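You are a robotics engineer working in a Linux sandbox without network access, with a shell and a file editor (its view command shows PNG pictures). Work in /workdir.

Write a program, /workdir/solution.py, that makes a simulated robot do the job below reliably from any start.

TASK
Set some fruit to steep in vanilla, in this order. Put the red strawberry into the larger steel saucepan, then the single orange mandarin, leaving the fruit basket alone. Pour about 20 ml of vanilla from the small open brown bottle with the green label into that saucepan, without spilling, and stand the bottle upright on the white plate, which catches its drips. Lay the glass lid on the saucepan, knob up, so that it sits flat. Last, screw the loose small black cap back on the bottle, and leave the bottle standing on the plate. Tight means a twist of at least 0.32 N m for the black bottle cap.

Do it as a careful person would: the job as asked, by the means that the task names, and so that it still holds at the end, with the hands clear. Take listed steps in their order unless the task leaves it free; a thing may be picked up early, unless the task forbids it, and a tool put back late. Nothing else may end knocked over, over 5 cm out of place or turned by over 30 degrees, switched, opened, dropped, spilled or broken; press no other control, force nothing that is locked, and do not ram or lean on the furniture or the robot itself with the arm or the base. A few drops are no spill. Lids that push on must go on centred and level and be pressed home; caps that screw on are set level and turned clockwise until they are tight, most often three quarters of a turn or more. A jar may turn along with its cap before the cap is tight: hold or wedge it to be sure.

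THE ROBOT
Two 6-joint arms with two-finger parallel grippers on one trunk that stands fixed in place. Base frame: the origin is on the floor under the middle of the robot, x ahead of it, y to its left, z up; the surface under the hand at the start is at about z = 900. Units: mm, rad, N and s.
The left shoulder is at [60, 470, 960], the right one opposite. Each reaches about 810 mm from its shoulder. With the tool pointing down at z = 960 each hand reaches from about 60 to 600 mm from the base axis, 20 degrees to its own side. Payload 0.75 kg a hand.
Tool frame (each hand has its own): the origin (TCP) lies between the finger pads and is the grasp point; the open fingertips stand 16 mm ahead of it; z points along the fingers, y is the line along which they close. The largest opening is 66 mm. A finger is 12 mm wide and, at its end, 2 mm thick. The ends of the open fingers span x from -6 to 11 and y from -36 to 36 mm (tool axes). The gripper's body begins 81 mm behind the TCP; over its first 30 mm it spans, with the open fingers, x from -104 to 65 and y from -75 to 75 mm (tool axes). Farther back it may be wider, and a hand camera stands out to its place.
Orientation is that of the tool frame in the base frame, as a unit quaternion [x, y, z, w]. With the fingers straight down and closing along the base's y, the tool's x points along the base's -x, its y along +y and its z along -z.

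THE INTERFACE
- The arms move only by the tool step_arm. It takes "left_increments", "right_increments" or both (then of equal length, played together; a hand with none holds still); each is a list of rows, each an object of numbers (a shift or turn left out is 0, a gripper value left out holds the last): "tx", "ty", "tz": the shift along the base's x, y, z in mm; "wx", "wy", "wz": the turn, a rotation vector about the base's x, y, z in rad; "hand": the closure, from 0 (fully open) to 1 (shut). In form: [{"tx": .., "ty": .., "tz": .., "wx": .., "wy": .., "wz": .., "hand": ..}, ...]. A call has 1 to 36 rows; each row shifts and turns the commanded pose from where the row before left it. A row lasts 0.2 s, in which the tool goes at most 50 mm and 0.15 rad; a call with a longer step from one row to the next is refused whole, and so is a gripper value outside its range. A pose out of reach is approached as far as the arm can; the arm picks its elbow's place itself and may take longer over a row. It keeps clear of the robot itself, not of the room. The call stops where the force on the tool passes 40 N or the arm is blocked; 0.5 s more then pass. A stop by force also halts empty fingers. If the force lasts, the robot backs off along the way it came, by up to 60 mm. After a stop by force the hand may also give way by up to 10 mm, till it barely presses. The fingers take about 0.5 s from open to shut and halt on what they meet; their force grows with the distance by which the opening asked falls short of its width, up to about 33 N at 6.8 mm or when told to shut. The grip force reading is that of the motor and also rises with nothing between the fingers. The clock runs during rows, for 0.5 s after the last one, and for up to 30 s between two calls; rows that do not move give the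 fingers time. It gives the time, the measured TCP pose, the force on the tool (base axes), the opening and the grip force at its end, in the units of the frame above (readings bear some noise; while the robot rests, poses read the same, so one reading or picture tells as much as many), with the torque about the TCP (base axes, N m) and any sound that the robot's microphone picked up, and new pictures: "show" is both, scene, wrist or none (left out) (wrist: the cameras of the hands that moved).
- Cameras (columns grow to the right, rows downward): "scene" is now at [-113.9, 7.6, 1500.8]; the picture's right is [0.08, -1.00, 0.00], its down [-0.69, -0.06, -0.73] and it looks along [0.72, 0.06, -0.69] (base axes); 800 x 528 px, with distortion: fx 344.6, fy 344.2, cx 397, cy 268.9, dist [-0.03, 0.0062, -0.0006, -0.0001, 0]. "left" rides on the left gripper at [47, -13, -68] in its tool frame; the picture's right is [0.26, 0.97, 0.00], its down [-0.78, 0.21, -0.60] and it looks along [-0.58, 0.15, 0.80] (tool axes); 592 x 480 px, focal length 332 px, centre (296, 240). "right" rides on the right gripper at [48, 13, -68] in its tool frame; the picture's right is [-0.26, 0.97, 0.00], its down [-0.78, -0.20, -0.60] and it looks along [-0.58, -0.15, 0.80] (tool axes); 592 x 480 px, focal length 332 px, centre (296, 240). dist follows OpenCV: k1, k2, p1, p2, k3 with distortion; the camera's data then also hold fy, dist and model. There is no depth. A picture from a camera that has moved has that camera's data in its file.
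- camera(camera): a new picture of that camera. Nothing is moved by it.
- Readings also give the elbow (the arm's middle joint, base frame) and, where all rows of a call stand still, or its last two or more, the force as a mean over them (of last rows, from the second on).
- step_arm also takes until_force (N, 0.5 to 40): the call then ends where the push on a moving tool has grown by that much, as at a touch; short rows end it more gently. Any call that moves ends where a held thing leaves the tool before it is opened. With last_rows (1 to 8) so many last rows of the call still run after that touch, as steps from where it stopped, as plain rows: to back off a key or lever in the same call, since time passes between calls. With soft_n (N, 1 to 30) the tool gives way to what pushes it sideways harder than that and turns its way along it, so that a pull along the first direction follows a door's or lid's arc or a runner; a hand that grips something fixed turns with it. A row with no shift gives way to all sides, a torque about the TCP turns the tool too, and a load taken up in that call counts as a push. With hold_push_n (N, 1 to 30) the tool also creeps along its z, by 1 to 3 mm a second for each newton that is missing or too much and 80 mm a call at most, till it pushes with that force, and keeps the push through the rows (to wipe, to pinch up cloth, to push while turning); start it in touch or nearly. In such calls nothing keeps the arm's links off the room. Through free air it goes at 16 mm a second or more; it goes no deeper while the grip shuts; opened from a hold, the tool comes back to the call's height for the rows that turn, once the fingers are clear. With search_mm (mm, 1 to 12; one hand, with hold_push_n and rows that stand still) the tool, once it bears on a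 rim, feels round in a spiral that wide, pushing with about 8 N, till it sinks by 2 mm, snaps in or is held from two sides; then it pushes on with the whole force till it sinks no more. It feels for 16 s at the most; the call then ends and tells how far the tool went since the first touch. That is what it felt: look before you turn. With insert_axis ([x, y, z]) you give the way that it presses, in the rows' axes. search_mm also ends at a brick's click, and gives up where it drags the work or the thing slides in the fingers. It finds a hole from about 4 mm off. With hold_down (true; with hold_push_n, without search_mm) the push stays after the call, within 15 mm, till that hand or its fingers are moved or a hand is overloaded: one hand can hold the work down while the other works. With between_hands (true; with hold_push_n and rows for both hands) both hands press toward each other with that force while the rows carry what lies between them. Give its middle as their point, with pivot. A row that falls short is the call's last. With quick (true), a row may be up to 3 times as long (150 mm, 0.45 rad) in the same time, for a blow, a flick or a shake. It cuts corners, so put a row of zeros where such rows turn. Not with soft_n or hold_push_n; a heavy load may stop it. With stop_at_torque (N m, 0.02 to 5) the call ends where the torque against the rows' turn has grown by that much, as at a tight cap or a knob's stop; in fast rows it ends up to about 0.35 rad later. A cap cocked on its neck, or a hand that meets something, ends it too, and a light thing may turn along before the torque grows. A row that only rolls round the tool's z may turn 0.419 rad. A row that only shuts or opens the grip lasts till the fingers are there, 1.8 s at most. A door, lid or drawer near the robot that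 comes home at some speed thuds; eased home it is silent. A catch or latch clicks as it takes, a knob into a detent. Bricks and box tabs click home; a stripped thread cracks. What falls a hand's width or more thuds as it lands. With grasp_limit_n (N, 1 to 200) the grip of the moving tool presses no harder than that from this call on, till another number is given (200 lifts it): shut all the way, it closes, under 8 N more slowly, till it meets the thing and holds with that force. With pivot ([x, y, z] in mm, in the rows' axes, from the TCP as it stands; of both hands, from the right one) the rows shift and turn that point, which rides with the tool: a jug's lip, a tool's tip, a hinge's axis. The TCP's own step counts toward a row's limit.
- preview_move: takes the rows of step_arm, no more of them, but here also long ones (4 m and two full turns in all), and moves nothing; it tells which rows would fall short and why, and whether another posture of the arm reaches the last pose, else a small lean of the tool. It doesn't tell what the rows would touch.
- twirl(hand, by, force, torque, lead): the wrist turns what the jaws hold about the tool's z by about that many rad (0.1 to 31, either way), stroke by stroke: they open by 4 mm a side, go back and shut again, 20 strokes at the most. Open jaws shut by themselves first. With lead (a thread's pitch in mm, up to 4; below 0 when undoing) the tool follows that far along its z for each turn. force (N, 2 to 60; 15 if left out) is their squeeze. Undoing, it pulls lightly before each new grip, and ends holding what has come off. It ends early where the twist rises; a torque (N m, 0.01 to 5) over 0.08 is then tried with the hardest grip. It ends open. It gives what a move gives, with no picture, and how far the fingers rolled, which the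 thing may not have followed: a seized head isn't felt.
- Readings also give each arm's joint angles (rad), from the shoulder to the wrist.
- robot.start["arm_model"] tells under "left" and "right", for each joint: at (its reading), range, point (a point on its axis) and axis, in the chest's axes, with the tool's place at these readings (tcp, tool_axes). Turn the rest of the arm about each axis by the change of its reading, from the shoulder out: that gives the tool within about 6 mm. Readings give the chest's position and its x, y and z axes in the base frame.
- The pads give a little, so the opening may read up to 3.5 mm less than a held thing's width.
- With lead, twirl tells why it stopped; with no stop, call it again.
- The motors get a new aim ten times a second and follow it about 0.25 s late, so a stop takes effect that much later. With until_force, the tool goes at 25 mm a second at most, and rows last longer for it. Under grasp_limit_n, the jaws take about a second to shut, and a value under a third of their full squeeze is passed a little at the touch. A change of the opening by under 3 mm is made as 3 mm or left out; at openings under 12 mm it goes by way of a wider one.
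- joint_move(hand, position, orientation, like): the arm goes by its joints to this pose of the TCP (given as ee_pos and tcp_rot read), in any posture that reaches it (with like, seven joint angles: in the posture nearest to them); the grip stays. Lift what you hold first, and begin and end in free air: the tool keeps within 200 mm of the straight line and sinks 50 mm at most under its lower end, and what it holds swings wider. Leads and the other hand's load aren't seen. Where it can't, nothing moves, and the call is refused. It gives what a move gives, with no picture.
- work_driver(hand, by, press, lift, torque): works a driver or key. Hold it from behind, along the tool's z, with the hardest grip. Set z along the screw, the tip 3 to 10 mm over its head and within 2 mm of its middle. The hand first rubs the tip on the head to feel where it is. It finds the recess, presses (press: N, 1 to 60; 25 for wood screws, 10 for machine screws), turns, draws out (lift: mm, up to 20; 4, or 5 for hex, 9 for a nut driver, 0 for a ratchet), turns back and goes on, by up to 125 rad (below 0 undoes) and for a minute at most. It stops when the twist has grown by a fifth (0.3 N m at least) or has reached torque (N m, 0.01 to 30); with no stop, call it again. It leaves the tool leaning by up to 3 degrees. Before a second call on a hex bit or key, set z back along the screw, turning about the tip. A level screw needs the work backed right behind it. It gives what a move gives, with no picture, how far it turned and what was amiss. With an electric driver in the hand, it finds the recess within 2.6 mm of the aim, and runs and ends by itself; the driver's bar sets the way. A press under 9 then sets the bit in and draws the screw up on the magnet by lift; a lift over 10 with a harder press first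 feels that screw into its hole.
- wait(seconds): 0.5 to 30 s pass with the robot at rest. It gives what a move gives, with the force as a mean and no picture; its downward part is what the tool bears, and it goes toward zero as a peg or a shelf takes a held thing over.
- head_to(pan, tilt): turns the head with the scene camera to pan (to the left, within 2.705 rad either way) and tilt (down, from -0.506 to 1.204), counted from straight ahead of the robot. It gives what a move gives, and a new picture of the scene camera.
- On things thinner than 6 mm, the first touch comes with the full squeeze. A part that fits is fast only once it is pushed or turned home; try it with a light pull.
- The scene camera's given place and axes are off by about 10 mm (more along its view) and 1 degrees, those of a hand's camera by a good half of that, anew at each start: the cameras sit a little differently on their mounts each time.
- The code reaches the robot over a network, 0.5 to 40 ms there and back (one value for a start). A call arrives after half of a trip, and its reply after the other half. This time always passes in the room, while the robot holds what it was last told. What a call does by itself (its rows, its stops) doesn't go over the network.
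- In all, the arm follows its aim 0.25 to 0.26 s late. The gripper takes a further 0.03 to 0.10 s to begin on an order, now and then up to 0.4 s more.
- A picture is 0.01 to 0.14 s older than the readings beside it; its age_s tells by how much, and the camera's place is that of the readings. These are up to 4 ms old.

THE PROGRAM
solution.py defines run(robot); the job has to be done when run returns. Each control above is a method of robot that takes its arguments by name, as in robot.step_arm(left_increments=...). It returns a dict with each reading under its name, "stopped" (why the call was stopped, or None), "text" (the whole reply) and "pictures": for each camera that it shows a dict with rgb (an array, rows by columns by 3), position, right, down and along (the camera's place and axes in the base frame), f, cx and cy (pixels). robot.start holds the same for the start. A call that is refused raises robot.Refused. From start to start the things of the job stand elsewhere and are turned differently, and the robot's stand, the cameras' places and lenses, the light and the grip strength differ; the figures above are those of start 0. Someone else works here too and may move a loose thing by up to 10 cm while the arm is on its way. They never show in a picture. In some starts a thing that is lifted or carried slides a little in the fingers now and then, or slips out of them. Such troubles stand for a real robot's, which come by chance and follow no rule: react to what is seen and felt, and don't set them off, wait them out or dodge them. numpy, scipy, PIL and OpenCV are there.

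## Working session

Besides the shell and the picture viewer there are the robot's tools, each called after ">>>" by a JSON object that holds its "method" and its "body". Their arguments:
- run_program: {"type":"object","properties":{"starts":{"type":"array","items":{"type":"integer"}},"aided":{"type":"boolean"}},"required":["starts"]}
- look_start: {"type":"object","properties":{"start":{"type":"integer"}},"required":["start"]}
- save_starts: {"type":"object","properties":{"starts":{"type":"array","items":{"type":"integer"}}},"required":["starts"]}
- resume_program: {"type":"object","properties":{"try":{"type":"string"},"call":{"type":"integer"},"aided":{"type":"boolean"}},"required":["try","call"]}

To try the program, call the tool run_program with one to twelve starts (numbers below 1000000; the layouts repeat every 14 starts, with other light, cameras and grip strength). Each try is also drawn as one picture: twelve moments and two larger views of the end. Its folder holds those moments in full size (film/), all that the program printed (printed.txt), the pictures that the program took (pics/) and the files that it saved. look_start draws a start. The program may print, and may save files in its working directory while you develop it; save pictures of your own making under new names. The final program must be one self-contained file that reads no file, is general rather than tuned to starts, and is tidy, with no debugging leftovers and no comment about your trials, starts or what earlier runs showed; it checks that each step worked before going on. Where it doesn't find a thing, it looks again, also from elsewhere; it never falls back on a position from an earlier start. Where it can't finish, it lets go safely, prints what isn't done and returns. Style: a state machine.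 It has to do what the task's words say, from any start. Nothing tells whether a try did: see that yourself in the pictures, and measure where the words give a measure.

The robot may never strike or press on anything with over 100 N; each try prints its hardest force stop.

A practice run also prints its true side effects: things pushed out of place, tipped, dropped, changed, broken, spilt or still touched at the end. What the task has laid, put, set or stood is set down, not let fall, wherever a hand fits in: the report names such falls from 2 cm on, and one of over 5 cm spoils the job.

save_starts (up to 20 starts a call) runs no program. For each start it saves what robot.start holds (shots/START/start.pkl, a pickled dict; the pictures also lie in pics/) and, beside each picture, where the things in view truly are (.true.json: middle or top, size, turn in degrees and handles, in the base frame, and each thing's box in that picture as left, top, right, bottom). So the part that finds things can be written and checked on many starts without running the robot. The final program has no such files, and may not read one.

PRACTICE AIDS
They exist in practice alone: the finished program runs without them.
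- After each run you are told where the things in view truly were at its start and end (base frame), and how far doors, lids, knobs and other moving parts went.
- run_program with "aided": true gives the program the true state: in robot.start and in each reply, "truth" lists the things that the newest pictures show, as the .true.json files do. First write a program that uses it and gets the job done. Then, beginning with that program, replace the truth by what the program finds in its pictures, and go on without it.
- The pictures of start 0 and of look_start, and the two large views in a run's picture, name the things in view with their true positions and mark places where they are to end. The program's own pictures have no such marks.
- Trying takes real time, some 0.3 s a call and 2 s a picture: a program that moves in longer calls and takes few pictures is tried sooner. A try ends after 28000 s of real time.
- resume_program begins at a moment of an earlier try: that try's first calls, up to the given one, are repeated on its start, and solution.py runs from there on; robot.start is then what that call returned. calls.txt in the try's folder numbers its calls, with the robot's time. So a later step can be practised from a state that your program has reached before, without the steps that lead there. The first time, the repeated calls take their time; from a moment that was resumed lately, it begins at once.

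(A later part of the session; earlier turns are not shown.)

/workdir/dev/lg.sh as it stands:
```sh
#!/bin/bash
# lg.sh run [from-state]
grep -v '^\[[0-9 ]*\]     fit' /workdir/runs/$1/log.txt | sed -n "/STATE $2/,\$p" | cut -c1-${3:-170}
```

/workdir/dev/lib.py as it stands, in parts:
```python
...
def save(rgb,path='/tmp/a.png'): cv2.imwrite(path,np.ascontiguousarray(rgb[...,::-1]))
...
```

```bash
cd /workdir/dev; cat parts/50_arms.py; cat devkit.py; cat e23.py; cat e14.py
```

```text
# ----------------------------------------------------------------------------------------------
# The arms
# ----------------------------------------------------------------------------------------------

SAG = np.array([0.0, 0.011, 0.012, 0.0, 0.0, 0.0])
OFFSET_SPREAD = np.array([0.01, 0.008, 0.008, 0.04, 0.02, 0.03])
PLAY = np.array([0.003, 0.004, 0.004, 0.02, 0.01, 0.015])
ROW_KEYS = ("tx", "ty", "tz", "wx", "wy", "wz")
MAX_ROWS = 36
JOINT_PACE = np.array([1500, 1500, 1200, 900, 900, 700])


def jacobian(hand, q):
    pose = forward(hand, q)
    return np.transpose([pose.step_to(forward(hand, q + 1e-5 * d)) / 1e-5 for d in np.eye(6)])


def dead_band(hand, q):
    """How far each joint's command must lead before the joint overcomes its friction."""
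    reach = flat_distance(arm_chain(hand, q)[1], SHOULDER[hand])
    return np.array([0.002, 0.0075 + 0.000026 * reach, 0.0055, 0.002, 0.0025, 0.002])


def eased(count):
    """Shares of a move after each row, gentle at both ends."""
    t = np.arange(1, count + 1) / count
    return t - 0.7 * np.sin(2 * np.pi * t) / (2 * np.pi)


class Rig:
    """The robot, its latest readings and the map that its cameras go by."""

    def __init__(self, robot):
        self.robot, self.readings, self.map = robot, dict(robot.start), None
        self.arms = {hand: Arm(self, hand) for hand in HANDS}

    def call(self, control, **arguments):
        try:
            reply = getattr(self.robot, control)(**arguments)
        except self.robot.Refused as refusal:
            raise Trouble(f"{control} was refused: {refusal}") from refusal
        self.readings.update(reply)
        return reply


class Arm:
    """One arm. Its poses are true ones: the readings corrected by what its camera has seen."""

    def __init__(self, rig, hand):
        self.rig, self.hand = rig, hand
        self.mount = NOMINAL_MOUNT[hand]
        self.offset = np.zeros(6)    # true joint angles less their readings
        self.rest = np.zeros(3)      # the position error that those offsets leave
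        self.load = None             # the name of the thing held
        self.held = Pose()           # its pose in the tool frame
        self.wound = np.zeros(6)     # where each joint stands in its friction's dead band

    @property
    def joints(self):
        return read_joints(self.rig.readings, self.hand) + self.offset

    @property
    def pose(self):
        return forward(self.hand, self.joints).shifted(self.rest)

    @property
    def opening(self):
        return self.rig.readings[self.hand + "_gripper_width"]

    @property
    def twist(self):
        """The torque with which the hand turns something clockwise about the tool's z."""
        return -np.dot(self.rig.readings[self.hand + "_moment"], self.pose.R[:, 2])

    def skin(self):
        """Points on the hand and on what it holds, in the tool frame."""
        points = hand_skin(self.hand, self.opening)
        return np.vstack([points, self.held.place(load_skin(self.load))]) if self.load else points

    def bulk(self, q=None):
        """Points on the forearm, the hand and its load at these joint angles, in the base frame."""
        q = self.joints if q is None else q
        return np.vstack([forward(self.hand, q).shifted(self.rest).place(self.skin()), forearm_skin(self.hand, q)])

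    def solve(self, pose):
        q = inverse(self.hand, pose.shifted(-self.rest), slack=1.0)
        if q is None:
            raise Trouble(f"the {self.hand} arm cannot reach {np.round(pose.p)}")
        return q

    def picture(self):
        reply = self.rig.call("camera", camera=self.hand)
        picture = Picture(reply["pictures"][self.hand], self.hand, self.opening)
        picture.pose = self.pose @ self.mount
        picture.mask_fingers(self.mount)
        return picture

    def look(self):
        """A picture whose pose, and the arm's with it, is corrected on the counter's speckles."""
        picture = self.picture()
        self.rig.map.locate(picture)
        if picture.located:
            self.believe(picture.pose @ self.mount.inverse())
        return picture

    def believe(self, pose):
        weight = 1 / np.array([0.7, 0.7, 0.7, 0.001, 0.001, 0.001])
        for _ in range(2):
            J = jacobian(self.hand, self.joints) * weight[:, None]
            error = forward(self.hand, self.joints).step_to(pose) * weight
            self.offset = self.offset + np.linalg.solve(J.T @ J + np.diag(OFFSET_SPREAD**-2), J.T @ error)
        self.rest = pose.p - forward(self.hand, self.joints).p

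    def wobble(self, point):
        """The basis of the errors that the arm's play leaves in the pose of a point on it."""
        turns = about(jacobian(self.hand, self.joints) * PLAY, self.pose.p, point)
        return np.c_[turns, np.eye(6)[:, :3]]

    def parts(self):
        """Clouds of points whose hulls cover the fingers, the hand, the forearm and the upper arm."""
        elbow, wrist, _ = arm_chain(self.hand, self.joints)
        points, count = self.pose.place(hand_skin(self.hand, self.opening)), len(FINGER_SKIN)
        ball = 45 * np.vstack([np.eye(3), -np.eye(3)])
        return [points[:count], points[count:2 * count], points[2 * count:],
                np.vstack([wrist + ball, elbow + ball]), np.vstack([SHOULDER[self.hand] + ball, elbow + ball])]

    def rows_along(self, path, by_turns):
        """Rows that lead the joints through the path, ahead by their friction.

        By turns, the one of shoulder and elbow that stands still is eased first.
        """
        previous, way = self.joints, np.zeros(6)
        aims = [previous + self.wound - SAG]
        for q in path:
            idle = (q == previous) & np.array([0, 1, 1, 0, 0, 0], bool)
            if by_turns and idle.any():
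                self.wound, way = np.where(idle, 0, self.wound), np.where(idle, 0, way)
                aims.append(previous + self.wound - SAG)
            turning = (np.abs(q - previous) > 0.0004) & (np.sign(q - previous) != way)
            way = np.where(turning, np.sign(q - previous), way)
            jump = 0.85 * turning * (way * dead_band(self.hand, q) - self.wound)
            self.wound = self.wound + jump
            if len(aims) == 1 and abs(jump[1]) > 0.008:
                aims.append(previous + self.wound - SAG)
            aims.append(q + self.wound - SAG)
            previous = q
        poses = [forward(self.hand, aim - self.offset) for aim in aims]
        rows = []
        for step in (a.step_to(b) for a, b in zip(poses, poses[1:])):
            parts = int(max(np.linalg.norm(step[:3]) / 49, np.linalg.norm(step[3:]) / 0.147)) + 1
            rows += [dict(zip(ROW_KEYS, map(float, step / parts)))] * parts
        return rows, way

    def send(self, rows, **options):
        for begin in range(0, len(rows), MAX_ROWS):
            reply = self.rig.call("step_arm", **{self.hand + "_increments": rows[begin:begin + MAX_ROWS]},
                                  **options)
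            if reply["stopped"]:
                self.wound = np.minimum(SAG, dead_band(self.hand, self.joints))
                return reply["stopped"]
        return None

    def play(self, path, still=1, by_turns=False, **options):
        """Moves through the path of joint angles; returns why the move was stopped, or None."""
        first = self.joints
        rows, way = self.rows_along(path, by_turns)
        rows += [{}] * still
        stopped = self.send(rows, **options)
        if stopped:
            return stopped
        band = dead_band(self.hand, self.joints)
        farthest_back = (np.vstack([first, path]) * way).min(0)
        freed = self.joints * way - farthest_back > 0.002
        self.wound = np.where(freed, way * band, np.clip(self.wound + path[-1] - self.joints, -band, band))
        return None

    def stairs(self, path):
        """The path with shoulder and elbow taking turns, whichever raises the hand first."""
        steps = [self.joints]
        for index, q in enumerate(path):
            change = (q - steps[-1])[1:3]
            if change.prod() < 0 and min(q[2], steps[-1][2]) < 1.15:
                if np.abs(change * [2, 1]).max() < 0.05 and index < len(path) - 1:
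                    continue
                steps.append(np.where(np.arange(6) == 1 + change.argmax(), steps[-1], q))
            steps.append(q)
        return np.array(steps[1:])

    def move(self, path):
        """Plays a path. An outstretched arm is often stopped by its own friction: it then goes on,
        with shoulder and elbow taking turns, for as long as that gets it further."""
        path, in_vain, least_gap = np.array(path), 0, np.inf
        stopped = self.play(path)
        while stopped:
            gaps = np.abs(path - self.joints).sum(1)
            ahead = np.abs(np.diff(path[gaps.argmin():], axis=0)).sum() + gaps.min()
            in_vain = in_vain + 1 if ahead > least_gap - 0.01 else 0
            if "force" not in stopped or span(self.hand, self.pose) < 530 or in_vain > 2:
                raise Trouble(f"the {self.hand} arm was stopped: {stopped}")
            if gaps[-1] < 0.03:
                return
            path, least_gap = path[min(gaps.argmin() + 1, len(path) - 1):], min(ahead, least_gap)
            stopped = self.play(self.stairs(path), by_turns=True)

    def rows_for(self, goal, speed):
        step = self.pose.step_to(goal)
        return int(max(np.linalg.norm(step[:3]) / (0.2 * speed), np.linalg.norm(step[3:]) * 700 / speed)) + 1

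    def arc_to(self, goal, speed, rise=0.0):
        """The joints' shortest way to the pose, with the shoulder raised by rise in its middle."""
        start, end = self.joints, self.solve(goal)
        count = max(self.rows_for(goal, speed), int((np.abs(end - start) * JOINT_PACE).max() / speed))
        shares = eased(count + int(rise * 2000 / speed))[:, None]
        bump = np.sqrt(np.abs(np.sin(np.pi * shares))) * rise * np.array([0, -1, 0, 0, 0, 0])
        return np.clip(start + shares * (end - start) + bump, JOINT_LOW - 0.15, JOINT_HIGH + 0.03)

    def swing(self, goal, speed=200):
        self.move(self.arc_to(goal, speed))

    def line_to(self, goal, speed):
        start = self.pose
        step = start.step_to(goal)
        return [self.solve(start.nudged(share * step)) for share in eased(self.rows_for(goal, speed))]

    def through(self, poses, speed):
        """The joint angles along straight lines through the poses, at an even pace."""
        corners = np.array([self.joints] + [self.solve(pose) for pose in poses])
        places = np.array([self.pose.p] + [pose.p for pose in poses])
        lengths = np.r_[0, np.cumsum(np.linalg.norm(np.diff(places, axis=0), axis=1) + 1e-3)]
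        at = lengths[-1] * eased(int(lengths[-1] / (0.2 * speed)) + 1)
        return np.transpose([np.interp(at, lengths, angles) for angles in corners.T])

    def line(self, goal, speed=100):
        self.move(self.line_to(goal, speed))

    def settle(self, goal, within=1.0, along=np.zeros(3), point=np.zeros(3), tries=5):
        """Creeps up to a near pose, leaving the smallest corrections to the wrist.

        What counts is the place of a point of the tool frame, and that hardly in the direction along.
        """
        weight = np.diag(1 / np.array([1, 1, 1, 0.012, 0.012, 0.012]))
        weight[:3, :3] -= 0.85 * np.outer(along, along)
        weight = weight @ about(np.eye(6), goal.p, goal.place(point))
        for _ in range(tries):
            error = weight @ self.pose.step_to(goal)
            if np.linalg.norm(error[:3]) < within and np.linalg.norm(error[3:]) < 1.5 * within:
                break
            J = weight @ jacobian(self.hand, self.joints)
            reluctance = np.array([100, 150, 60, 15, 15, 15.0])
            step = np.linalg.solve(J.T @ J + np.diag(reluctance**2), J.T @ error)
            step[np.abs(step) < 0.0008] = 0
            self.move([self.joints + step])
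        note("settled", self, goal, _)

    def roll(self, angle, rows=1):
        """Turns the wrist on from its last command, which small steps follow most evenly."""
        step = angle / rows * forward(self.hand, self.joints - self.offset).R[:, 2]
        self.send([dict(zip(ROW_KEYS[3:], map(float, step)))] * rows + [{}])

    def grip(self, opening, force=200, rows=3):
        """Opens or shuts the fingers; returns the opening at which they come to rest."""
        closure = float(np.clip(1 - opening / MAX_OPENING, 0, 1))
        for _ in range(2):
            if not self.send([{"hand": closure}] + [{}] * rows, grasp_limit_n=force):
                break
        return self.opening


import pickle, os, time, traceback
np.set_printoptions(precision=1,suppress=True,linewidth=200)
TN={'pan':'saucepan','plate':'side plate','lid':'saucepan lid','strawberry':'strawberry','mandarin':'mandarin','bottle':'vanilla extract bottle','cap':'black bottle cap'}
LOG=[];G={}
def log(*a): LOG.append('[%d %.0f] '%(G['spy'].n,G['spy'].last.get('time',0))+' '.join(str(x) for x in a))
def say(*a): log(*a);print(LOG[-1])
class Spy:
    def __init__(s,robot): s.robot=robot;s.start=s.last=robot.start;s.Refused=robot.Refused;s.truth={};s.n=0;s.note(robot.start);s.notes=[];G['spy']=s;s.npic=0
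    def note(s,r):
        for t in r.get('truth',[]) or []:
            o=s.truth.get(t['name'])
            if o and t['name'] in TN.values() and t['name'] not in G['job'].stowed and np.linalg.norm(np.array(o['centre'])-t['centre'])>3 and t['name'] not in [TN.get(a.load) for a in G['job'].arms.values()]: log('TRUTH moved',t['name'],o['centre'],t['centre'],t.get('tilt'),'tcp',[a.pose.p for a in G['job'].arms.values()])
            s.truth[t['name']]=t
    def __getattr__(s,name):
        def f(**k):
            t0=time.time();r=getattr(s.robot,name)(**k);s.notes.append((name,time.time()-t0,r.get('time')));s.n+=1
            if 'time' in r: s.last=r
            s.note(r)
            if r.get('stopped'): log('STOP',r['stopped'][:95],'spans',[round(span(h,a.pose)) for h,a in G['job'].arms.items()])
            for l in r['text'].split('\n'):
                if 'sound' in l or 'heard' in l: say(l)
            if name=='twirl' or 'search_mm' in k: log(name,' | '.join(l for l in r['text'].split('\n') if not l.startswith(('left_','right_','chest','head','time'))))
            return r
        return f
KEEP=[]
def keep(tag,*x): KEEP.append((tag,)+x);return x[0]
def tr(name):
    t=G['spy'].truth.get(TN[name]);return t and (t['centre'],t.get('tilt'))+((t.get('yaw'),) if name=='pan' else ())
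def err(a,b): e=a.step_to(b);return '%s %s'%(e[:3],np.degrees(e[3:]))
def rel(hand=None):
    spy=G['spy']
    if not spy.truth: return ''
    spy.camera(camera=hand or [a.hand for a in G['job'].arms.values() if a.load=='cap'][0]);c,b=spy.truth[TN['cap']],spy.truth[TN['bottle']]
    return 'cap-bottle %s tilts %s %s yaws %s %s b %s'%(np.array(c['centre'])-b['centre'],c.get('tilt'),b.get('tilt'),c['yaw'],b['yaw'],b['centre'])
def note(tag,*a):
    if tag=='fit': log('    fit',a[0],a[1],a[2].p,'%.2f %.2f'%a[3:])
    elif tag=='sight':
        log('  sight',a[0],a[2],'truth',tr(a[0]),[getattr(p,'matches',0)*(1 if p.located else -1) for p in a[1]][:2])
        if len(a[1])==1: keep('sight',a[1][0],a[0],a[2],G['spy'].n)
    elif tag=='settled': log('  settled',a[0].hand,err(a[0].pose,a[1]),a[2])
    elif tag=='hold': log('  hold',a[0].load,'w%.1f'%a[0].opening,err(a[0].held,a[2]),'%.2f %.2f'%a[3:],a[1].located,tr(a[0].load));keep('hold',a[1],a[0].load,a[0].mount,a[2],G['spy'].n)
    elif tag=='took': log('  took',a[1],a[0].hand,'w%.1f'%a[0].opening,'tilt %.0f'%np.degrees(angle_between(a[2].down.R[:,2],-UP)),err(a[0].pose,a[2].down))
    elif tag=='lowered': log('  lowered',a[0].load,err(a[0].pose,a[1].down))
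    elif tag=='descended': log('  descended fall %.0f'%a[1].fall,err(a[0].pose,a[1].poses[-1]))
    elif tag=='survey':
        for p in a[0]: keep('survey',p)
    elif tag=='glance':
        log('  glance',a[0],a[1],a[2],'%.2f'%a[3])
    elif tag=='align': log('  align',a[1],a[2].located,err(Pose(a[3]),a[4]),'%.2f %.2f'%a[5:],tr(a[1]));keep('fit',a[2],a[1],a[4],G['spy'].n)
    elif tag=='lid': log('  lid seen',a[1].p-a[2],np.degrees(rotvec(rot(np.cross(UP,a[1].R[:,2])))),'%.2f %.2f'%a[3:],tr('lid'));keep('fit',a[0],'lid',a[1],G['spy'].n)
    elif tag=='mouth':
        log('  mouth',a[2].p,a[2].p-a[1].p,'%.2f %.2f'%a[3:],tr('bottle'))
        for p in a[0]: keep('fit',p,'mouth' if G['job'].capper.load else 'capped',a[2],G['spy'].n)
    elif tag=='dry':
        for p in a[0]: keep('dry',p,a[1],G['spy'].n)
    elif tag=='drew': log('  drew w%.1f'%a[0].opening,err(a[0].pose,a[1].down))
    elif tag=='pouring': log('  pouring tilt %.1f stains %.0f'%a[1:3],tr('bottle'));keep('pour',a[0],a[1],a[3],G['spy'].n)
    elif tag=='seating': log('  seating',a[0],rel())
    elif tag=='stroke': log('  stroke q5 %.2f w %.1f twist %.2f -> %.2f'%(a[0].joints[5],a[0].opening,a[1],a[0].twist),rel(a[0].hand),bool(a[2]))
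    elif tag=='state':
        log('STATE',a[0]);save_state(G['job'],a[0])
        if a[0] in G['until'] or a[0]=='recover' and G.get('strict'): raise Halt
    elif tag=='trouble': log('TROUBLE',*a)
    elif tag=='keep': keep(*a,G['spy'].n)
    else: log(' ',tag,*a)
def pack(x):
    if isinstance(x,Picture): return {**x.__dict__,'grey':None,'tones':{},'pose':(x.pose.p,x.pose.R),'clear':np.packbits(x.clear)}
    return (x.p,x.R) if isinstance(x,Pose) else x
def dump():
    pickle.dump([tuple(pack(x) for x in k) for k in KEEP],open('keep.pkl','wb'))
    open('log.txt','w').write('\n'.join(LOG)+'\n')
def freeze(x):
    if isinstance(x,(Pose,Speckles,CounterMap,Room)): return ('@',type(x).__name__,freeze(x.__dict__))
    return {k:freeze(v) for k,v in x.items()} if isinstance(x,dict) else x
def thaw(x):
    if isinstance(x,tuple) and len(x)==3 and isinstance(x[0],str) and x[0]=='@':
        c=globals()[x[1]];o=c.__new__(c);o.__dict__.update(thaw(x[2]));return o
    return {k:thaw(v) for k,v in x.items()} if isinstance(x,dict) else x
def save_state(job,state):
    if job.rig.map is None: return
    if not G.get('mapsaved'): G['mapsaved']=1;pickle.dump(freeze(job.rig.map),open('map.pkl','wb'))
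    pickle.dump(freeze({'job':{k:v for k,v in job.__dict__.items() if k not in('rig','arms','capper')},'capper':job.capper and job.capper.hand,'readings':{k:v for k,v in job.rig.readings.items() if k not in('pictures','truth')},'arms':{h:{k:v for k,v in a.__dict__.items() if k!='rig'} for h,a in job.arms.items()}}),open('state_%d.pkl'%G['spy'].n,'wb'))
def load_state(job,run,n):
    d=thaw(pickle.load(open('/workdir/runs/%s/state_%d.pkl'%(run,n),'rb')));job.__dict__.update(d['job']);job.rig.map=thaw(pickle.load(open('/workdir/runs/%s/map.pkl'%run,'rb')))
    job.rig.readings={**d['readings'],**job.rig.readings};G['spy'].n=n
    for h,a in job.arms.items(): a.__dict__.update(d['arms'][h])
    job.capper=job.arms.get(d.get('capper'))
class Halt(Exception): pass
def states(job,until=(),hook=None):
    G['until'],G['hook']=until,hook
    try: job.work()
    except Halt: log('END')
def run(robot):
    spy=Spy(robot);G['job']=job=Job(spy)
    try: body(job,spy)
    except Exception: say(traceback.format_exc()[-900:])
    finally:
        dump();print('sim %.0f s, real %.0f s'%(spy.last.get('time',0),sum(n[1] for n in spy.notes)))
def empty(job,spy):
    arm=job.holder('bottle');job.alone(arm.hand)
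    way=G['way']
    spot=polar_pose(arm.hand,0.05*INWARD[arm.hand],380,1060,0).p
    job.travel(arm,Pose(spot,tool_axes(bearing(arm.hand,spot)+0.35*job.side,np.radians(70))))
    job.tip(arm,way,85,40);arm.move(arm.joints+np.outer(np.linspace(0,0.9*way,8)[1:],ROLL));job.rig.call('wait',seconds=7);log('emptied',np.degrees(bottle_tilt(arm.pose,arm.held)))
def body(job,spy):
    def dose(self,arm,watcher,way):
        G['way']=way
        def tilt(): return np.degrees(bottle_tilt(arm.pose,arm.held))
        def stains(tag='pour'):
            bottle=(arm.pose@arm.held).place(load_skin("bottle"));picture=watcher.picture();clouds=np.split(bottle,2)+arm.parts()[:4]
            area=lookout.stains(picture,clouds);keep(tag,picture,tilt(),clouds,spy.last['time'],area,tr('bottle'),spy.n);log('  pouring tilt %.1f stains %.0f'%(tilt(),area),tr('bottle'));return area
        self.tip(arm,way,DRY_TILT-5,18)
        dry=[self.view(watcher)]
        for _ in range(2):
            arm.roll(way*np.radians(DRY_TILT-tilt())*len(dry)/2,3);dry.append(watcher.picture())
        lookout,seen=Lookout(dry,self.room.places["pan"]),[]
        note("dry",dry,self.room.places["pan"])
        while self.onset is None and tilt()<97:
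            arm.roll(way*np.radians(TILT_STEP));seen.append((tilt(),stains()))
            if seen[-1][1]>SURE_STAINS: self.onset=next(a for a,s in seen[-4:] if s>FIRST_STAINS)
        for more in (1.5,2.3,3.1,3.9):
            last=self.onset+more
            for _ in range(8):
                if tilt()>last-0.15: break
                arm.roll(way*np.radians(max(0.8*(last-tilt()),0.2)),int(3*(last-tilt()))+1)
            self.rig.call("wait",seconds=4);stains('level')
        self.done.add('poured')
    Job.dose=dose
    states(job,['stand_bottle'])
    if 'poured' in job.done: empty(job,spy)
def empty(job,spy):
    arm=job.holder('bottle');job.alone(arm.hand)
    way=G['way']
    spot=polar_pose(arm.hand,0.05*INWARD[arm.hand],380,1060,0).p
    job.travel(arm,Pose(spot,tool_axes(bearing(arm.hand,spot)+0.35*job.side,np.radians(70))))
    job.tip(arm,way,85,40);arm.move(arm.joints+np.outer(np.linspace(0,0.9*way,8)[1:],ROLL));job.rig.call('wait',seconds=7);log('emptied',np.degrees(bottle_tilt(arm.pose,arm.held)))
def body(job,spy):
    Job.dose0=Job.dose
    def dose(self,arm,watcher,way): G['way']=way;self.dose0(arm,watcher,way)
    Job.dose=dose
    states(job,['stand_bottle'])
    if 'poured' in job.done: say('poured',job.poured);empty(job,spy)
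```

```bash
cd /workdir/dev; ./lg.sh 038_start17 take_bottle 230 | head -60; ls ../runs/038_start17 ../runs/038_start17/film; cat parts/55_plans.py
```

```text
[139 230] STATE take_bottle
[142 238]   sight bottle [ 498.2 -162.8  900. ] truth ([500.0, -159.0, 962.0], 0) [1856]
[143 238]   pour options [(np.float64(3.5), 'right', -1, np.float64(-1.5)), (np.float64(3.6), 'right', 1, np.float64(1.5)), (np.float64(6.9), 'left', -1, np.float64(-1.5)), (np.float64(6.0), 'left', 1, np.float64(1.2))]
[145 244]   align bottle True [ 0.3 -0.7 -0.2] [-0.1  0.   0. ] 0.96 0.64 ([500.0, -159.0, 962.0], 0)
[146 246]   settled right [ 1.7 -0.2  1.1] [ 0.1  0.1 -0. ] 0
[148 247]   align bottle True [-0.   0.3  0.2] [-0. -0.  0.] 0.93 0.74 ([500.0, -159.0, 962.0], 0)
[150 249]   settled right [ 0.1 -0.3  0. ] [-0.  -0.1 -0.1] 2
[151 250]   took bottle right w46.6 tilt 70 [ 0.  -0.8 -0. ] [-0.  -0.1 -0.2]
[153 252]   hold bottle w46.6 [-0.3 -0.2 -0. ] [ 0.   0.2 -0.1] 0.66 0.57 True ([499.0, -160.0, 974.0], 1)
[153 252]   hold bottle w46.6 [ 0.  0. -0.] [-0.   0.2  0. ] 0.69 0.56 True ([499.0, -160.0, 974.0], 1)
[153 252]   hold bottle w46.6 [10.   0.2  2.6] [-0.  -0.6  0. ] 0.49 0.48 True ([499.0, -160.0, 974.0], 1)
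[153 252]   hold bottle w46.6 [27.1  0.2  9. ] [-0.  -0.7  0.1] 0.48 0.48 True ([499.0, -160.0, 974.0], 1)
[153 252] STATE pour
[154 252]   hold bottle w46.6 [ 0. -0. -0.] [ 0.  0. -0.] 0.66 0.57 True ([499.0, -160.0, 975.0], 1)
[154 252]   hold bottle w46.6 [ 0. -0. -0.] [-0.   0.1  0. ] 0.67 0.56 True ([499.0, -160.0, 975.0], 1)
[154 252]   hold bottle w46.6 [17.4  1.1  0.9] [-0.1  5.4  1.3] 0.35 0.46 True ([499.0, -160.0, 975.0], 1)
[154 252]   hold bottle w46.6 [27.1  0.1  8.9] [ 0.  -0.8 -0. ] 0.48 0.48 True ([499.0, -160.0, 975.0], 1)
[156 254] STOP stopped in row 4 (right hand): the held thing left the tool; the commanded pose is now the meas spans [426, 506]
[156 254] TROUBLE pour the right arm was stopped: stopped in row 4 (right hand): the held thing left the tool; the commanded pose is now the measured one
[156 254] STATE recover
[157 255] TRUTH moved vanilla extract bottle [518.0, -132.0, 964.0] [543.0, -101.0, 925.0] 90 tcp [array([ 526.5, -124.8, 1062.3]), array([ 353.7,  426.2, 1169.8])]
[159 258] STATE take_bottle
[161 262]   sight bottle [ 501.8 -163.7  900. ] truth ([544.0, -101.0, 925.0], 90) [1579]
[162 262]   glance bottle [ 501.8 -163.7  900. ] [ 535.8 -126.6  900. ] 0.16
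[162 262]   pour options [(np.float64(3.6), 'right', -1, np.float64(-1.5)), (np.float64(3.6), 'right', 1, np.float64(1.5)), (np.float64(11.4), 'left', -1, np.float64(-1.5)), (np.float64(11.5), 'left', 1, np.float64(1.2))]
[165 269]   align bottle True [ 8.8 -7.7 -1.4] [-0.3 -0.1  0.2] 0.11 0.80 ([544.0, -101.0, 925.0], 90)
[165 269] TROUBLE take_bottle the bottle is not where it was
[165 269] STATE recover
[168 275] STATE take_bottle
[170 278]   sight bottle None truth ([544.0, -101.0, 925.0], 90) [1460]
[172 285]   sight bottle [ 539. -111.  900.] truth ([544.0, -101.0, 925.0], 90) [2014]
[173 285]   glance bottle [ 539. -111.  900.] None 0.38
[173 285]   pour options [(np.float64(4.1), 'right', -1, np.float64(-1.5)), (np.float64(3.6), 'right', 1, np.float64(1.5)), (np.float64(11.4), 'left', -1, np.float64(-1.5)), (np.float64(11.5), 'left', 1, np.float64(1.2))]
[175 293]   align bottle False [10.2 13.8 13.9] [ 3.5  0.9 -2.6] 0.46 1.00 ([544.0, -101.0, 925.0], 90)
[175 293] TROUBLE take_bottle the bottle is not where it was
[175 293] STATE recover
[178 299] STATE take_bottle
[180 303]   sight bottle None truth ([544.0, -101.0, 925.0], 90) [1348]
[182 310]   sight bottle [ 539.5 -109.9  900. ] truth ([544.0, -101.0, 925.0], 90) [2172]
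[183 310]   glance bottle [ 539.5 -109.9  900. ] None 0.35
[183 310]   pour options [(np.float64(4.1), 'right', -1, np.float64(-1.5)), (np.float64(3.6), 'right', 1, np.float64(1.5)), (np.float64(11.4), 'left', -1, np.float64(-1.5)), (np.float64(11.5), 'left', 1, np.float64(1.2))]
[185 318]   align bottle False [ 7.8 -1.4 -0.6] [-0.2 -0.2 -1.5] 0.36 0.66 ([544.0, -101.0, 925.0], 90)
[185 318] TROUBLE take_bottle the bottle is not where it was
[185 318] STATE recover
[188 324] STATE take_bottle
[190 327]   sight bottle [ 543.3 -105.7  900. ] truth ([544.0, -101.0, 925.0], 90) [1422]
[191 327]   glance bottle [ 543.3 -105.7  900. ] None 0.42
[191 327]   pour options [(np.float64(4.2), 'right', -1, np.float64(-1.5)), (np.float64(3.6), 'right', 1, np.float64(1.5)), (np.float64(11.4), 'left', -1, np.float64(-1.5)), (np.float64(11.5), 'left', 1, np.float64(1.2))]
[193 333]   align bottle False [ 6.8  9.2 13.5] [ 3.4  0.9 -2. ] 0.53 0.90 ([544.0, -101.0, 925.0], 90)
[196 337]   settled right [-0.6 -0.3  0.5] [-0.4 -0.   0.1] 2
[198 338]   align bottle False [4.5 3.1 2.4] [ 0.4 -0.7 -0.3] 0.17 0.71 ([544.0, -101.0, 925.0], 90)
[198 338] TROUBLE take_bottle the bottle is not where it was
[198 338] STATE recover
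[201 344] STATE take_bottle
[203 348]   sight bottle None truth ([544.0, -101.0, 925.0], 90) [1116]
[205 354]   sight bottle [ 539.6 -110.3  900. ] truth ([544.0, -101.0, 925.0], 90) [2299]
[206 354]   pour options [(np.float64(4.1), 'right', -1, np.float64(-1.5)), (np.float64(3.6), 'right', 1, np.float64(1.5)), (np.float64(11.4), 'left', -1, np.float64(-1.5)), (np.float64(11.5), 'left', 1, np.float64(1.2))]
[208 363]   align bottle False [4.7 2.7 1.3] [ 0.3 -0.1 -0.5] 0.33 0.71 ([544.0, -101.0, 925.0], 90)
[208 363] TROUBLE take_bottle the bottle is not where it was
[208 363] STATE recover
../runs/038_start17:
calls.txt
film
film.png
keep.pkl
log.txt
map.pkl
pics
printed.txt
solution.py
state_111.pkl
state_124.pkl
state_139.pkl
state_153.pkl
state_156.pkl
state_159.pkl
state_165.pkl
state_168.pkl
state_175.pkl
state_178.pkl
state_185.pkl
state_188.pkl
state_198.pkl
state_201.pkl
state_208.pkl
state_211.pkl
state_43.pkl
state_57.pkl
state_60.pkl
state_80.pkl
state_93.pkl

../runs/038_start17/film:
00_0s.png
01_27s.png
02_77s.png
03_96s.png
04_112s.png
05_142s.png
06_183s.png
07_214s.png
08_252s.png
09_303s.png
10_348s.png
11_393s.png
# ----------------------------------------------------------------------------------------------
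# Plans: how to stand at a thing, how to reach into the pan, how to pour, where to look from
# ----------------------------------------------------------------------------------------------

class Grip:
    """How a thing is held: pinched at this height over its underside, this far ahead of the TCP.

    The fingers then stand at this width, and the thing may turn in them by about swivel. One with
    a rim of some radius is pinched there, by a hand that is rolled a quarter turn.
    """

    def __init__(self, height, depth, width, force, precision, swivel, tilts, aside=3.0, rim=0.0):
        self.height, self.pinch, self.width, self.force = height, np.array([aside, 0, depth]), width, force
        self.precision, self.swivel, self.tilts, self.rim = precision, swivel, np.radians(tilts), rim

    def fits(self, opening):
        return abs(opening - self.width) < max(0.27 * self.width, 4) and opening < MAX_OPENING - 1

    def hold(self, tilt):
        """The thing's pose in the tool frame."""
        axes = tool_axes(0, tilt, np.pi / 2 if self.rim else 0)
        return Pose([-self.rim, 0, self.height] - axes @ self.pinch, axes).inverse()


GRIPS = {"strawberry": Grip(18.5, 11.5, 35, 5, 1.5, 0.0, (0, 12, 24, 36), 5.0),
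         "mandarin": Grip(24, 11, 60, 5, 1.4, 0.0, (0, 12, 24, 36, 48), 5.0),
         "bottle": Grip(56, 1, 47, 200, 1.8, 0.05, (70,)),
         "lid": Grip(KNOB_HEIGHT, 5, 39, 200, 1.4, 0.02, (0, 15, 30, 40, 48, 55, 60, 65, 70)),
         "cap": Grip(8.5, 10, 26, 12, 1.1, 0.02, (0, 4, 8), 0.5),
         "pan": Grip(PAN_HEIGHT - 1, 8, 5, 20, 1.5, 0.0, (36, 43, 50, 58), rim=PAN_RIM - 2.5)}
STEADYING = Grip(61, 7, 47, 200, 1.8, 0.05, (75,)).hold(np.radians(75))
TWISTING = Grip(8.5, 11, 26, 12, 1.1, 0.02, (0,), 0.0).hold(0)
STANDOFF, LIFT = 55.0, 22.0
PAN_IN_REACH = 655.0    # up to this far from a shoulder, the hand gets down to the pan's floor
PAN_LEEWAY = 44.0       # how far from its own place the pan may be left


def leaned_out(hand, pose, most=0.3):
    """The pose, with the hand leaning outward as far as the arm needs to reach it."""
    axis = np.cross(heading(bearing(hand, pose.p)), UP)
    for lean in np.arange(0, most + 0.01, 0.03):
        leaned = pose.turned(lean * axis, pose.p)
        if span(hand, leaned) < FULL_SPAN:
            break
    return leaned


class Stance:
    """A tool pose at a thing, with the pose drawn back from it and the one lifted over it."""

    def __init__(self, hand, place, yaw, held):
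        self.hand, self.place, self.yaw, self.held, self.cost = hand, place, yaw, held, 0.0
        self.down = Pose(place, rot_z(yaw)) @ held.inverse()

    @property
    def back(self):
        return leaned_out(self.hand, self.down.shifted(-STANDOFF * self.down.R[:, 2]))

    @property
    def up(self):
        return leaned_out(self.hand, self.down.shifted(LIFT * UP))

    def at(self, place, held=None):
        return Stance(self.hand, place, self.yaw, held or self.held)


def forearm_roll(hand, pose):
    return inverse(hand, pose, slack=1.0)[3]


def plan_stance(room, hand, name, place, held, like=0.0, onward=()):
    """The best heading from which to take or put a thing held in this way, or None.

    The forearm's roll stays near like, so that the thing keeps level on its way. The hand must
    also be able to shift the thing to the places onward.
    """
    hand_points, options, best = hand_skin(hand, MAX_OPENING), [], None
    for turn in np.linspace(-3, 3, 41):
        stance = Stance(hand, place, bearing(hand, place) + turn, held)
        strains = [strain(hand, stance.at(spot).down) for spot in (place, *onward)]
        if None not in strains:
            stance.cost = sum(strains) + 0.1 * abs(turn) + 0.4 * abs(forearm_roll(hand, stance.down) - like)
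            options.append(stance)
    for stance in sorted(options, key=lambda option: option.cost):
        if best is not None and stance.cost > best.cost:
            break
        back, points = stance.back, stance.down.place(hand_points)
        strains = strain(hand, back), strain(hand, stance.up)
        swept = np.vstack([points, back.place(hand_points), forearm_skin(hand, inverse(hand, stance.down))]
                          + [points + spot - place for spot in onward])
        space = min(room.above_ground(points[hand_points[:, 2] < -60]) + 3, room.clearance(swept, [name]))
        if None not in strains and space > 6 and room.above_ground(points) > 1:
            stance.cost += 0.3 * max(strains) + 0.08 * max(20 - space, 0)
            best = stance if best is None or stance.cost < best.cost else best
    return best


def plan_grasp(room, hand, name, like=0.0):
    """The best stance from which to take a thing where it stands, or None."""
    best = None
    for tilt in GRIPS[name].tilts:
        if best is not None and best.cost < 1.5 * tilt:
            break
        stance = plan_stance(room, hand, name, room.places[name], GRIPS[name].hold(tilt), like)
        if stance is not None:
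            stance.cost += 1.5 * tilt
            best = stance if best is None or stance.cost < best.cost else best
    return best


def plan_drawing(room, home, least_gain):
    """The hand that draws the pan nearer and the place, near its home, to draw it to; or None."""
    pan, best = room.places["pan"], None
    others = Room()
    others.places = {name: place for name, place in room.places.items() if not room.in_pan(place)}
    gain = min(flat_distance(pan, SHOULDER[hand]) for hand in HANDS) - least_gain

    def is_free(spot):
        return (flat_distance(spot, room.places["plate"]) > PAN_RIM + PLATE_RIM
                and others.clearance(spot[None] + UP) > PAN_RIM + 13)
    for hand in HANDS:
        for offset in np.mgrid[-44:45:4, -44:45:4, 0:1].reshape(3, -1).T:
            spot = home + offset
            cost = max(flat_distance(spot, SHOULDER[hand]), PAN_IN_REACH) + 0.05 * flat_distance(spot, pan)
            if (np.linalg.norm(offset) <= PAN_LEEWAY and cost < gain
                    and all(map(is_free, np.linspace(spot, pan, 4, endpoint=False)))):
                gain, best = cost, (hand, spot)
    return best


def plan_rim_pinch(room, hand, goal):
    """The steepest stance at the pan's rim that leaves the arm bent, or None."""
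    stances = [plan_stance(room, hand, "pan", room.places["pan"], GRIPS["pan"].hold(tilt), onward=[goal])
               for tilt in GRIPS["pan"].tilts]
    return min(filter(None, stances), key=lambda stance: max(span(hand, stance.down), EASY_SPAN), default=None)


class Descent:
    """The tool poses that take a fruit down into the pan, and how far it still has to fall."""

    def __init__(self, poses, fall):
        self.poses, self.fall = poses, fall


def plan_descent(room, hand, name, centre, margin=3.5):
    """The lowest place in the pan to which the hand gets a fruit whose centre it holds like this."""
    pan, radius = room.places["pan"], KINDS[name].columns[0][0]
    yaw, rim = bearing(hand, pan), pan[2] + PAN_HEIGHT
    hand_points = hand_skin(hand, min(GRIPS[name].width + 12, MAX_OPENING))
    hand_points = hand_points[hand_points[:, 2] > -130]
    spots = np.mgrid[-54:55:6, -42:43:14, 0:1].reshape(3, -1).T @ rot_z(yaw).T + at_height(pan, 0)
    spots = spots[flat_distance(spots, pan) < PAN_INSIDE - radius - 6]
    resting = pan[2] + PAN_FLOOR + GRIPS[name].height
    # The first fruit goes to one side; the second one keeps off it.
    crowding, landing = -0.2 * np.abs((spots - pan) @ heading(yaw + np.pi / 2)), resting + 3
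    for other in FRUIT:
        if other != name and room.in_pan(room.places[other]):
            apart = flat_distance(spots, room.places[other]) / (radius + KINDS[other].columns[0][0] - 3)
            crowding, landing = 0.0, landing + 36 * np.sqrt(np.maximum(1 - apart**2, 0))
    tilts, lowest, options = np.radians(np.arange(0, 68, 1.5)), [], []
    for tilt in tilts:
        offsets = (hand_points - centre) @ tool_axes(yaw, tilt).T
        gap = PAN_INSIDE - flat_distance(spots[:, None] + offsets, pan)
        needed = rim + np.sqrt(np.clip(margin**2 - np.maximum(gap, 0) ** 2, 0, None)) - offsets[:, 2]
        lowest.append(np.maximum(np.where(gap < margin, needed, 0).max(1), landing))
        options += [(cost + tilt, len(lowest) - 1, index) for index, cost in enumerate(lowest[-1] + crowding)]

    def tool(level, index, z):
        axes = tool_axes(yaw, tilts[level])
        return Pose(at_height(spots[index], z) - axes @ centre, axes)

    def way_out(level, index):
        """On its way up the hand leans and draws back as soon as it can, which eases the arm."""
        z = lowest[level][index]
        poses = [tool(level, index, z)]
        for height in np.linspace(z, max(rim + radius + 22, z + 20), 8)[1:]:
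            near = [(k, j) for k in range(level, min(level + 4, len(tilts)))
                    for j in np.flatnonzero(flat_distance(spots, spots[index]) < 7) if height > lowest[k][j] + 2]
            level, index = min(near, key=lambda choice: max(span(hand, tool(*choice, height)), EASY_SPAN)
                               + 0.1 * choice[0] + 0.01 * flat_distance(spots[choice[1]], pan))
            poses.append(tool(level, index, height))
        return poses

    for _, level, index in sorted(options):
        if span(hand, tool(level, index, lowest[level][index])) < FULL_SPAN - 2:
            poses = way_out(level, index)
            if all(span(hand, pose) < FULL_SPAN and strain(hand, pose) is not None for pose in poses):
                return Descent(poses[::-1], lowest[level][index] - resting)
    return None


def bottle_tilt(tool, held):
    return angle_between(tool.R @ held.R[:, 2], UP)


def rolled(pose, angle):
    return Pose(pose.p, pose.R @ rot_z(angle))


class Pouring:
    """The tool pose over the pan with the bottle still upright, and the way that the wrist rolls."""

    def __init__(self, upright, way, last, cost):
        self.upright, self.way, self.last, self.cost = upright, way, last, cost

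    def pose(self, roll, rise=0.0):
        return rolled(self.upright, self.way * roll).shifted(rise * UP)

    def poses(self):
        return [self.pose(roll) for roll in np.linspace(0, self.last, 6)]


def plan_pouring(room, hand, held, side):
    """Where the hand stands, turned to this side, so that a roll of the wrist alone pours."""
    pan, best = room.places["pan"], None
    points = np.vstack([hand_skin(hand, GRIPS["bottle"].width), held.place(load_skin("bottle"))])
    mouth, yaw = held.place([0, 0, BOTTLE_HEIGHT]), bearing(hand, pan)
    fruit = [place for name, place in room.places.items() if name != "pan" and room.in_pan(place)]
    rolls = np.linspace(0, 2.0, 11)
    for tilt in np.radians([62, 70, 78]):
        for way in (-1, 1):
            tips = [bottle_tilt(Pose(R=tool_axes(0, tilt, way * roll)), held) for roll in rolls]
            pouring, last = np.interp(np.radians([86, 101]), tips, rolls)
            offsets = np.vstack([points @ tool_axes(0, tilt, way * roll).T for roll in np.linspace(0, last, 6)])
            for turn in side * np.array([0.28, 0.38, 0.5, 0.7, 0.9]):
                axes = tool_axes(yaw + turn, tilt, way * pouring)
                ahead = unit(at_height(axes @ held.R[:, 2], 0))
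                for short, aside in ((0, 0), (20, 0), (20, 20), (20, -20), (0, 25), (0, -25), (38, 0)):
                    lip = pan - short * heading(yaw) + aside * heading(yaw + np.pi / 2)
                    landing = lip + 15 * ahead
                    tcp = at_height(lip - axes @ mouth, 0)
                    cost = (0.02 * max(flat_distance(lip, pan), flat_distance(landing, pan))
                            + sum(0.01 * max(45 - flat_distance(landing, place), 0) for place in fruit))
                    if best is not None and cost > best.cost:
                        continue
                    swept = tcp + offsets @ rot_z(yaw + turn).T
                    over = flat_distance(swept, pan) < PAN_RIM + 15
                    tcp[2] = pan[2] + PAN_HEIGHT + 14 - swept[over, 2].min()
                    upright = Pose(tcp, tool_axes(yaw + turn, tilt))
                    strains = strain(hand, upright), strain(hand, rolled(upright, way * last))
                    if None in strains or abs(inverse(hand, upright)[5] + way * last) > 2.9:
                        continue
                    cost += max(strains) + 0.01 * (tcp[2] + (axes @ mouth)[2] - pan[2] - PAN_HEIGHT)
                    if best is None or cost < best.cost:
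                        best = Pouring(upright, way, last, cost)
    return best


def vantage(hand, target, side=0.0):
    """A pose from which the hand's camera sees a place and a good way round it."""
    yaw, distance = bearing(hand, target) + side, flat_distance(target, SHOULDER[hand])
    return leaned_out(hand, polar_pose(hand, yaw, np.clip(distance - 90, 220, 600), 1085, 0), 0.9)


def overhead(hand, target, short=45.0, side=0.0):
    """A pose with the hand rolled over, from which its camera looks steeply down on a place."""
    radius = min(flat_distance(target, SHOULDER[hand]) - short, 690)
    pose = polar_pose(hand, bearing(hand, target) + side, radius, 1165, 0.8, 2.9 * INWARD[hand])
    return leaned_out(hand, pose, 0.6)


def unblocked(eye, points, blockers):
    return cKDTree(unit(blockers - eye)).query(unit(points - eye), distance_upper_bound=0.1)[0] > 0.07


def over_pan_wall(pan, eye, points):
    """Which points lie in the pan and are seen through its opening."""
    share = (pan[2] + PAN_HEIGHT - points[..., 2:]) / np.maximum(eye[2] - points[..., 2:], 1)
    return np.maximum(flat_distance(points, pan), flat_distance(points + share * (eye - points), pan)) < PAN_INSIDE - 3


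def plan_watch(hand, pan, points, swept, blockers):
    """The pose from which the idle hand sees most of the points, clear of what the other one sweeps."""
    swept, own, best = cKDTree(swept), hand_skin(hand, MAX_OPENING), (0.0, None)
    for short in (70, 100, 130, 170, 220):
        for side in (0, -0.1, 0.1, -0.2, 0.2):
            pose = overhead(hand, pan, short, side)
            if strain(hand, pose) is None or swept.query(pose.place(own), distance_upper_bound=60)[0].min() < 55:
                continue
            camera = pose @ NOMINAL_MOUNT[hand]
            seen = camera.local(points)
            shown = (np.all(np.abs(seen[:, :2]) < seen[:, 2:] * [0.85, 0.68], 1)
                     & ((points[:, 2] > pan[2] + PAN_HEIGHT) | over_pan_wall(pan, camera.p, points))
                     & unblocked(camera.p, points, np.vstack([blockers, pose.place(own[:2 * len(FINGER_SKIN)])])))
            merit = shown.mean() * np.cos(angle_between(camera.p - pan, UP))
            best = max(best, (merit, pose), key=lambda option: option[0])
    if best[1] is None:
        raise Trouble("there is no place from which to watch the pan")
    return best[1]


def with_thing(room, name, place):
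    """The room as it would be with the thing at this place (None: gone)."""
    other = Room()
    other.places = {key: value for key, value in {**room.places, name: place}.items() if value is not None}
    return other


def plan_standing(room, hand, held, like):
    """The stance that stands the bottle on the plate where it leaves room to take the cap."""
    plate, options = room.places["plate"], []
    spots = [spot for spot in room.free_spots("bottle") if room.on_plate(spot)]
    for spot in sorted(spots, key=lambda spot: flat_distance(spot, plate) / 4
                       - min(flat_distance(spot, room.places["cap"]), 100))[:6]:
        stance = plan_stance(room, hand, "bottle", spot, held, like)
        if stance is not None:
            grasps = [plan_grasp(with_thing(room, "bottle", spot), capper, "cap") for capper in HANDS]
            stance.cost += min([grasp.cost for grasp in grasps if grasp] + [4])
            options.append(stance)
    return min(options, key=lambda option: option.cost, default=None)


def capping_place(room, capper, tools=(Pose([0, 0, BOTTLE_HEIGHT + 29], tool_axes(0, 0)),)):
    """The bottle's pose on the plate, as near its middle and as upright as lets the capping arm
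    reach these tool poses over it; and its lean, which is infinite where none will do."""
    plate = room.places["plate"] + PLATE_FLOOR * UP
    yaw = bearing(capper, plate)
    for offset, lean in [(offset, 0) for offset in (0, 13, 26, 38)] + [(38, lean) for lean in np.arange(0.03, 0.3, 0.03)]:
        spot = plate - offset * heading(yaw)
        bottle = Pose(spot).turned(lean * np.cross(UP, -heading(yaw)), spot - BOTTLE_RADIUS * heading(yaw))
        if all(span(capper, bottle @ tool) < FULL_SPAN - 2 for tool in tools):
            return bottle, lean
    return bottle, np.inf
```

```bash
cd /workdir/dev; sed -n 150,160p ../runs/038_start17/calls.txt | cut -c1-400; cat ../runs/038_start17/printed.txt | head -30; python - <<'E'
from PIL import Image
a=Image.open('/workdir/runs/038_start17/film/08_252s.png');b=Image.open('/workdir/runs/038_start17/film/09_303s.png')
print(a.size)
c=Image.new('RGB',(a.width*2,a.height));c.paste(a,(0,0));c.paste(b,(a.width,0));c.save('/tmp/a.png')
E
head -70 ../runs/038_start17/log.txt | grep -n "STATE\|TRUTH\|STOP" | cut -c1-200
```

```text
150 248.8 s step_arm
151 250.3 s step_arm
152 251.9 s step_arm
153 251.9 s camera
154 252.0 s camera
155 252.2 s camera
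156 254.1 s step_arm
157 255.4 s step_arm
158 256.9 s step_arm
159 258.4 s step_arm
160 262.0 s step_arm
pour: the right arm was stopped: stopped in row 4 (right hand): the held thing left the tool; the commanded pose is now the measured one
take_bottle: the bottle is not where it was
take_bottle: the bottle is not where it was
take_bottle: the bottle is not where it was
take_bottle: the bottle is not where it was
take_bottle: the bottle is not where it was
take_bottle: the bottle is not where it was
Not done: pour the vanilla; stand the bottle on the plate; lay the lid on the saucepan; screw the cap on; leave the bottle on the plate.
sim 393 s, real 840 s
(640, 400)
1:[0 0] STATE calibrate
2:[16 20] STATE survey
63:[43 60] STATE draw_pan
70:[54 96] TRUTH moved saucepan [693.0, 30.0, 949.0] [694.0, 21.0, 949.0] 0 tcp [array([ 353.7, -427. , 1169.5]), array([534.9,  79.9, 997.9])]
```

View /tmp/a.png

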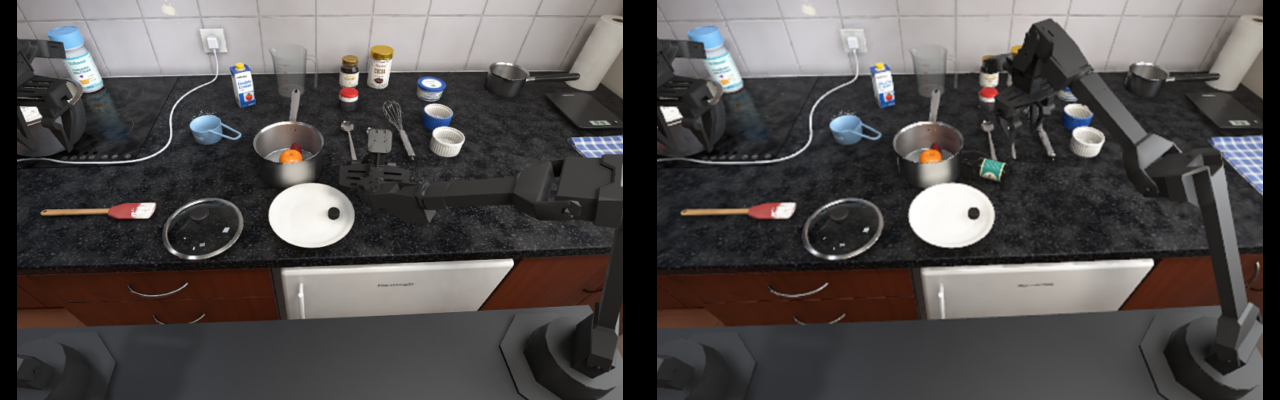

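```bash
cd /workdir/runs; grep -l "left the tool\|has left the fingers\|has slid" */log.txt; for f in $(grep -l "left the tool\|has left the fingers\|has slid" */log.txt); do echo == $f; grep -B4 -A3 -m1 "left the tool\|has left the fingers\|has slid" $f | cut -c1-210; done; sed -n 1,12p 038_start17/calls.txt
```

```text
031_start14/log.txt
033_start19/log.txt
034_start9/log.txt
038_start17/log.txt
== 031_start14/log.txt
[189 309]   hold lid w39.8 [-0.6  0.   0.8] [ 0.   0.1 -0. ] 0.74 0.71 True ([400.0, 245.0, 946.0], 1)
[189 309] STATE lay_lid
[192 315]     fit pan [572.1  44.6 900. ] [572.2  44.5 900. ] 0.93 0.92
[192 315]   sight pan [572.2  44.5 900. ] truth ([656.0, 40.0, 949.0], 0, -4.0) [2033]
[193 318] STOP stopped in row 8 (left hand): the held thing left the tool; the commanded pose is now the measu spans [565, 472]
[193 318] TROUBLE lay_lid the left arm was stopped: stopped in row 8 (left hand): the held thing left the tool; the commanded pose is now the measured one
[193 318] STATE recover
[196 322] STATE take_lid
== 033_start19/log.txt
[183 299]   settled left [-0.5  0.6 -1. ] [-0.1  0.5  0. ] 1
[184 300]   took lid left w40.0 tilt 48 [-0.7  0.7 -0.9] [-0.1  0.4 -0.1]
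[186 302]   hold lid w40.0 [ 0.1 -0.   0.3] [ 0.1 -0.3 -0.1] 0.78 0.75 False ([384.0, 231.0, 943.0], 1)
[186 302] STATE lay_lid
[188 305] STOP stopped in row 9 (left hand): the held thing left the tool; the commanded pose is now the measu spans [505, 462]
[188 305] TROUBLE lay_lid the left arm was stopped: stopped in row 9 (left hand): the held thing left the tool; the commanded pose is now the measured one
[188 305] STATE recover
[191 309] STATE take_lid
== 034_start9/log.txt
[334 561] STOP stopped in row 14 (right hand): the force on the tool passed its limit at 40 N (the readings ar spans [588, 513]
[335 561]   stroke q5 -1.47 w 25.8 twist 0.00 -> -0.13 cap-bottle [ 0. -1. 57.] tilts 1 1 yaws 173.0 -120.0 b [386.0, -74.0, 971.0] True
[339 568]   settled right [-1.6 -0.3  0.6] [ 0.2 -0.3 -0.1] 1
[341 572] TRUTH moved black bottle cap [386.0, -74.0, 1027.0] [377.0, -70.0, 1026.0] 10 tcp [array([ 394.7,  -72.8, 1037.8]), array([386.4, -71.9, 972.6])]
[341 572] STOP stopped in row 12 (right hand): the held thing left the tool; the commanded pose is now the mea spans [589, 513]
[342 572]   stroke q5 -1.62 w 0.0 twist 0.00 -> 0.00 cap-bottle [-9.  3. 55.] tilts 10 10 yaws 172.0 -121.0 b [386.0, -73.0, 971.0] True
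[344 573]   stroke q5 -1.60 w 0.0 twist 0.00 -> 0.05 cap-bottle [-9.  3. 55.] tilts 10 10 yaws 172.0 -121.0 b [386.0, -73.0, 971.0] False
[346 575]   stroke q5 -1.58 w 0.0 twist 0.00 -> 0.03 cap-bottle [-9.  3. 55.] tilts 10 10 yaws 172.0 -121.0 b [386.0, -73.0, 971.0] False
== 038_start17/log.txt
[154 252]   hold bottle w46.6 [ 0. -0. -0.] [ 0.  0. -0.] 0.66 0.57 True ([499.0, -160.0, 975.0], 1)
[154 252]   hold bottle w46.6 [ 0. -0. -0.] [-0.   0.1  0. ] 0.67 0.56 True ([499.0, -160.0, 975.0], 1)
[154 252]   hold bottle w46.6 [17.4  1.1  0.9] [-0.1  5.4  1.3] 0.35 0.46 True ([499.0, -160.0, 975.0], 1)
[154 252]   hold bottle w46.6 [27.1  0.1  8.9] [ 0.  -0.8 -0. ] 0.48 0.48 True ([499.0, -160.0, 975.0], 1)
[156 254] STOP stopped in row 4 (right hand): the held thing left the tool; the commanded pose is now the meas spans [426, 506]
[156 254] TROUBLE pour the right arm was stopped: stopped in row 4 (right hand): the held thing left the tool; the commanded pose is now the measured one
[156 254] STATE recover
[157 255] TRUTH moved vanilla extract bottle [518.0, -132.0, 964.0] [543.0, -101.0, 925.0] 90 tcp [array([ 526.5, -124.8, 1062.3]), array([ 353.7,  426.2, 1169.8])]
1 3.8 s step_arm
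2 5.1 s step_arm
3 5.1 s camera
4 6.6 s step_arm
5 6.6 s camera
6 8.1 s step_arm
7 8.1 s camera
8 9.7 s step_arm
9 13.7 s step_arm
10 15.0 s step_arm
11 15.1 s camera
12 16.6 s step_arm
```

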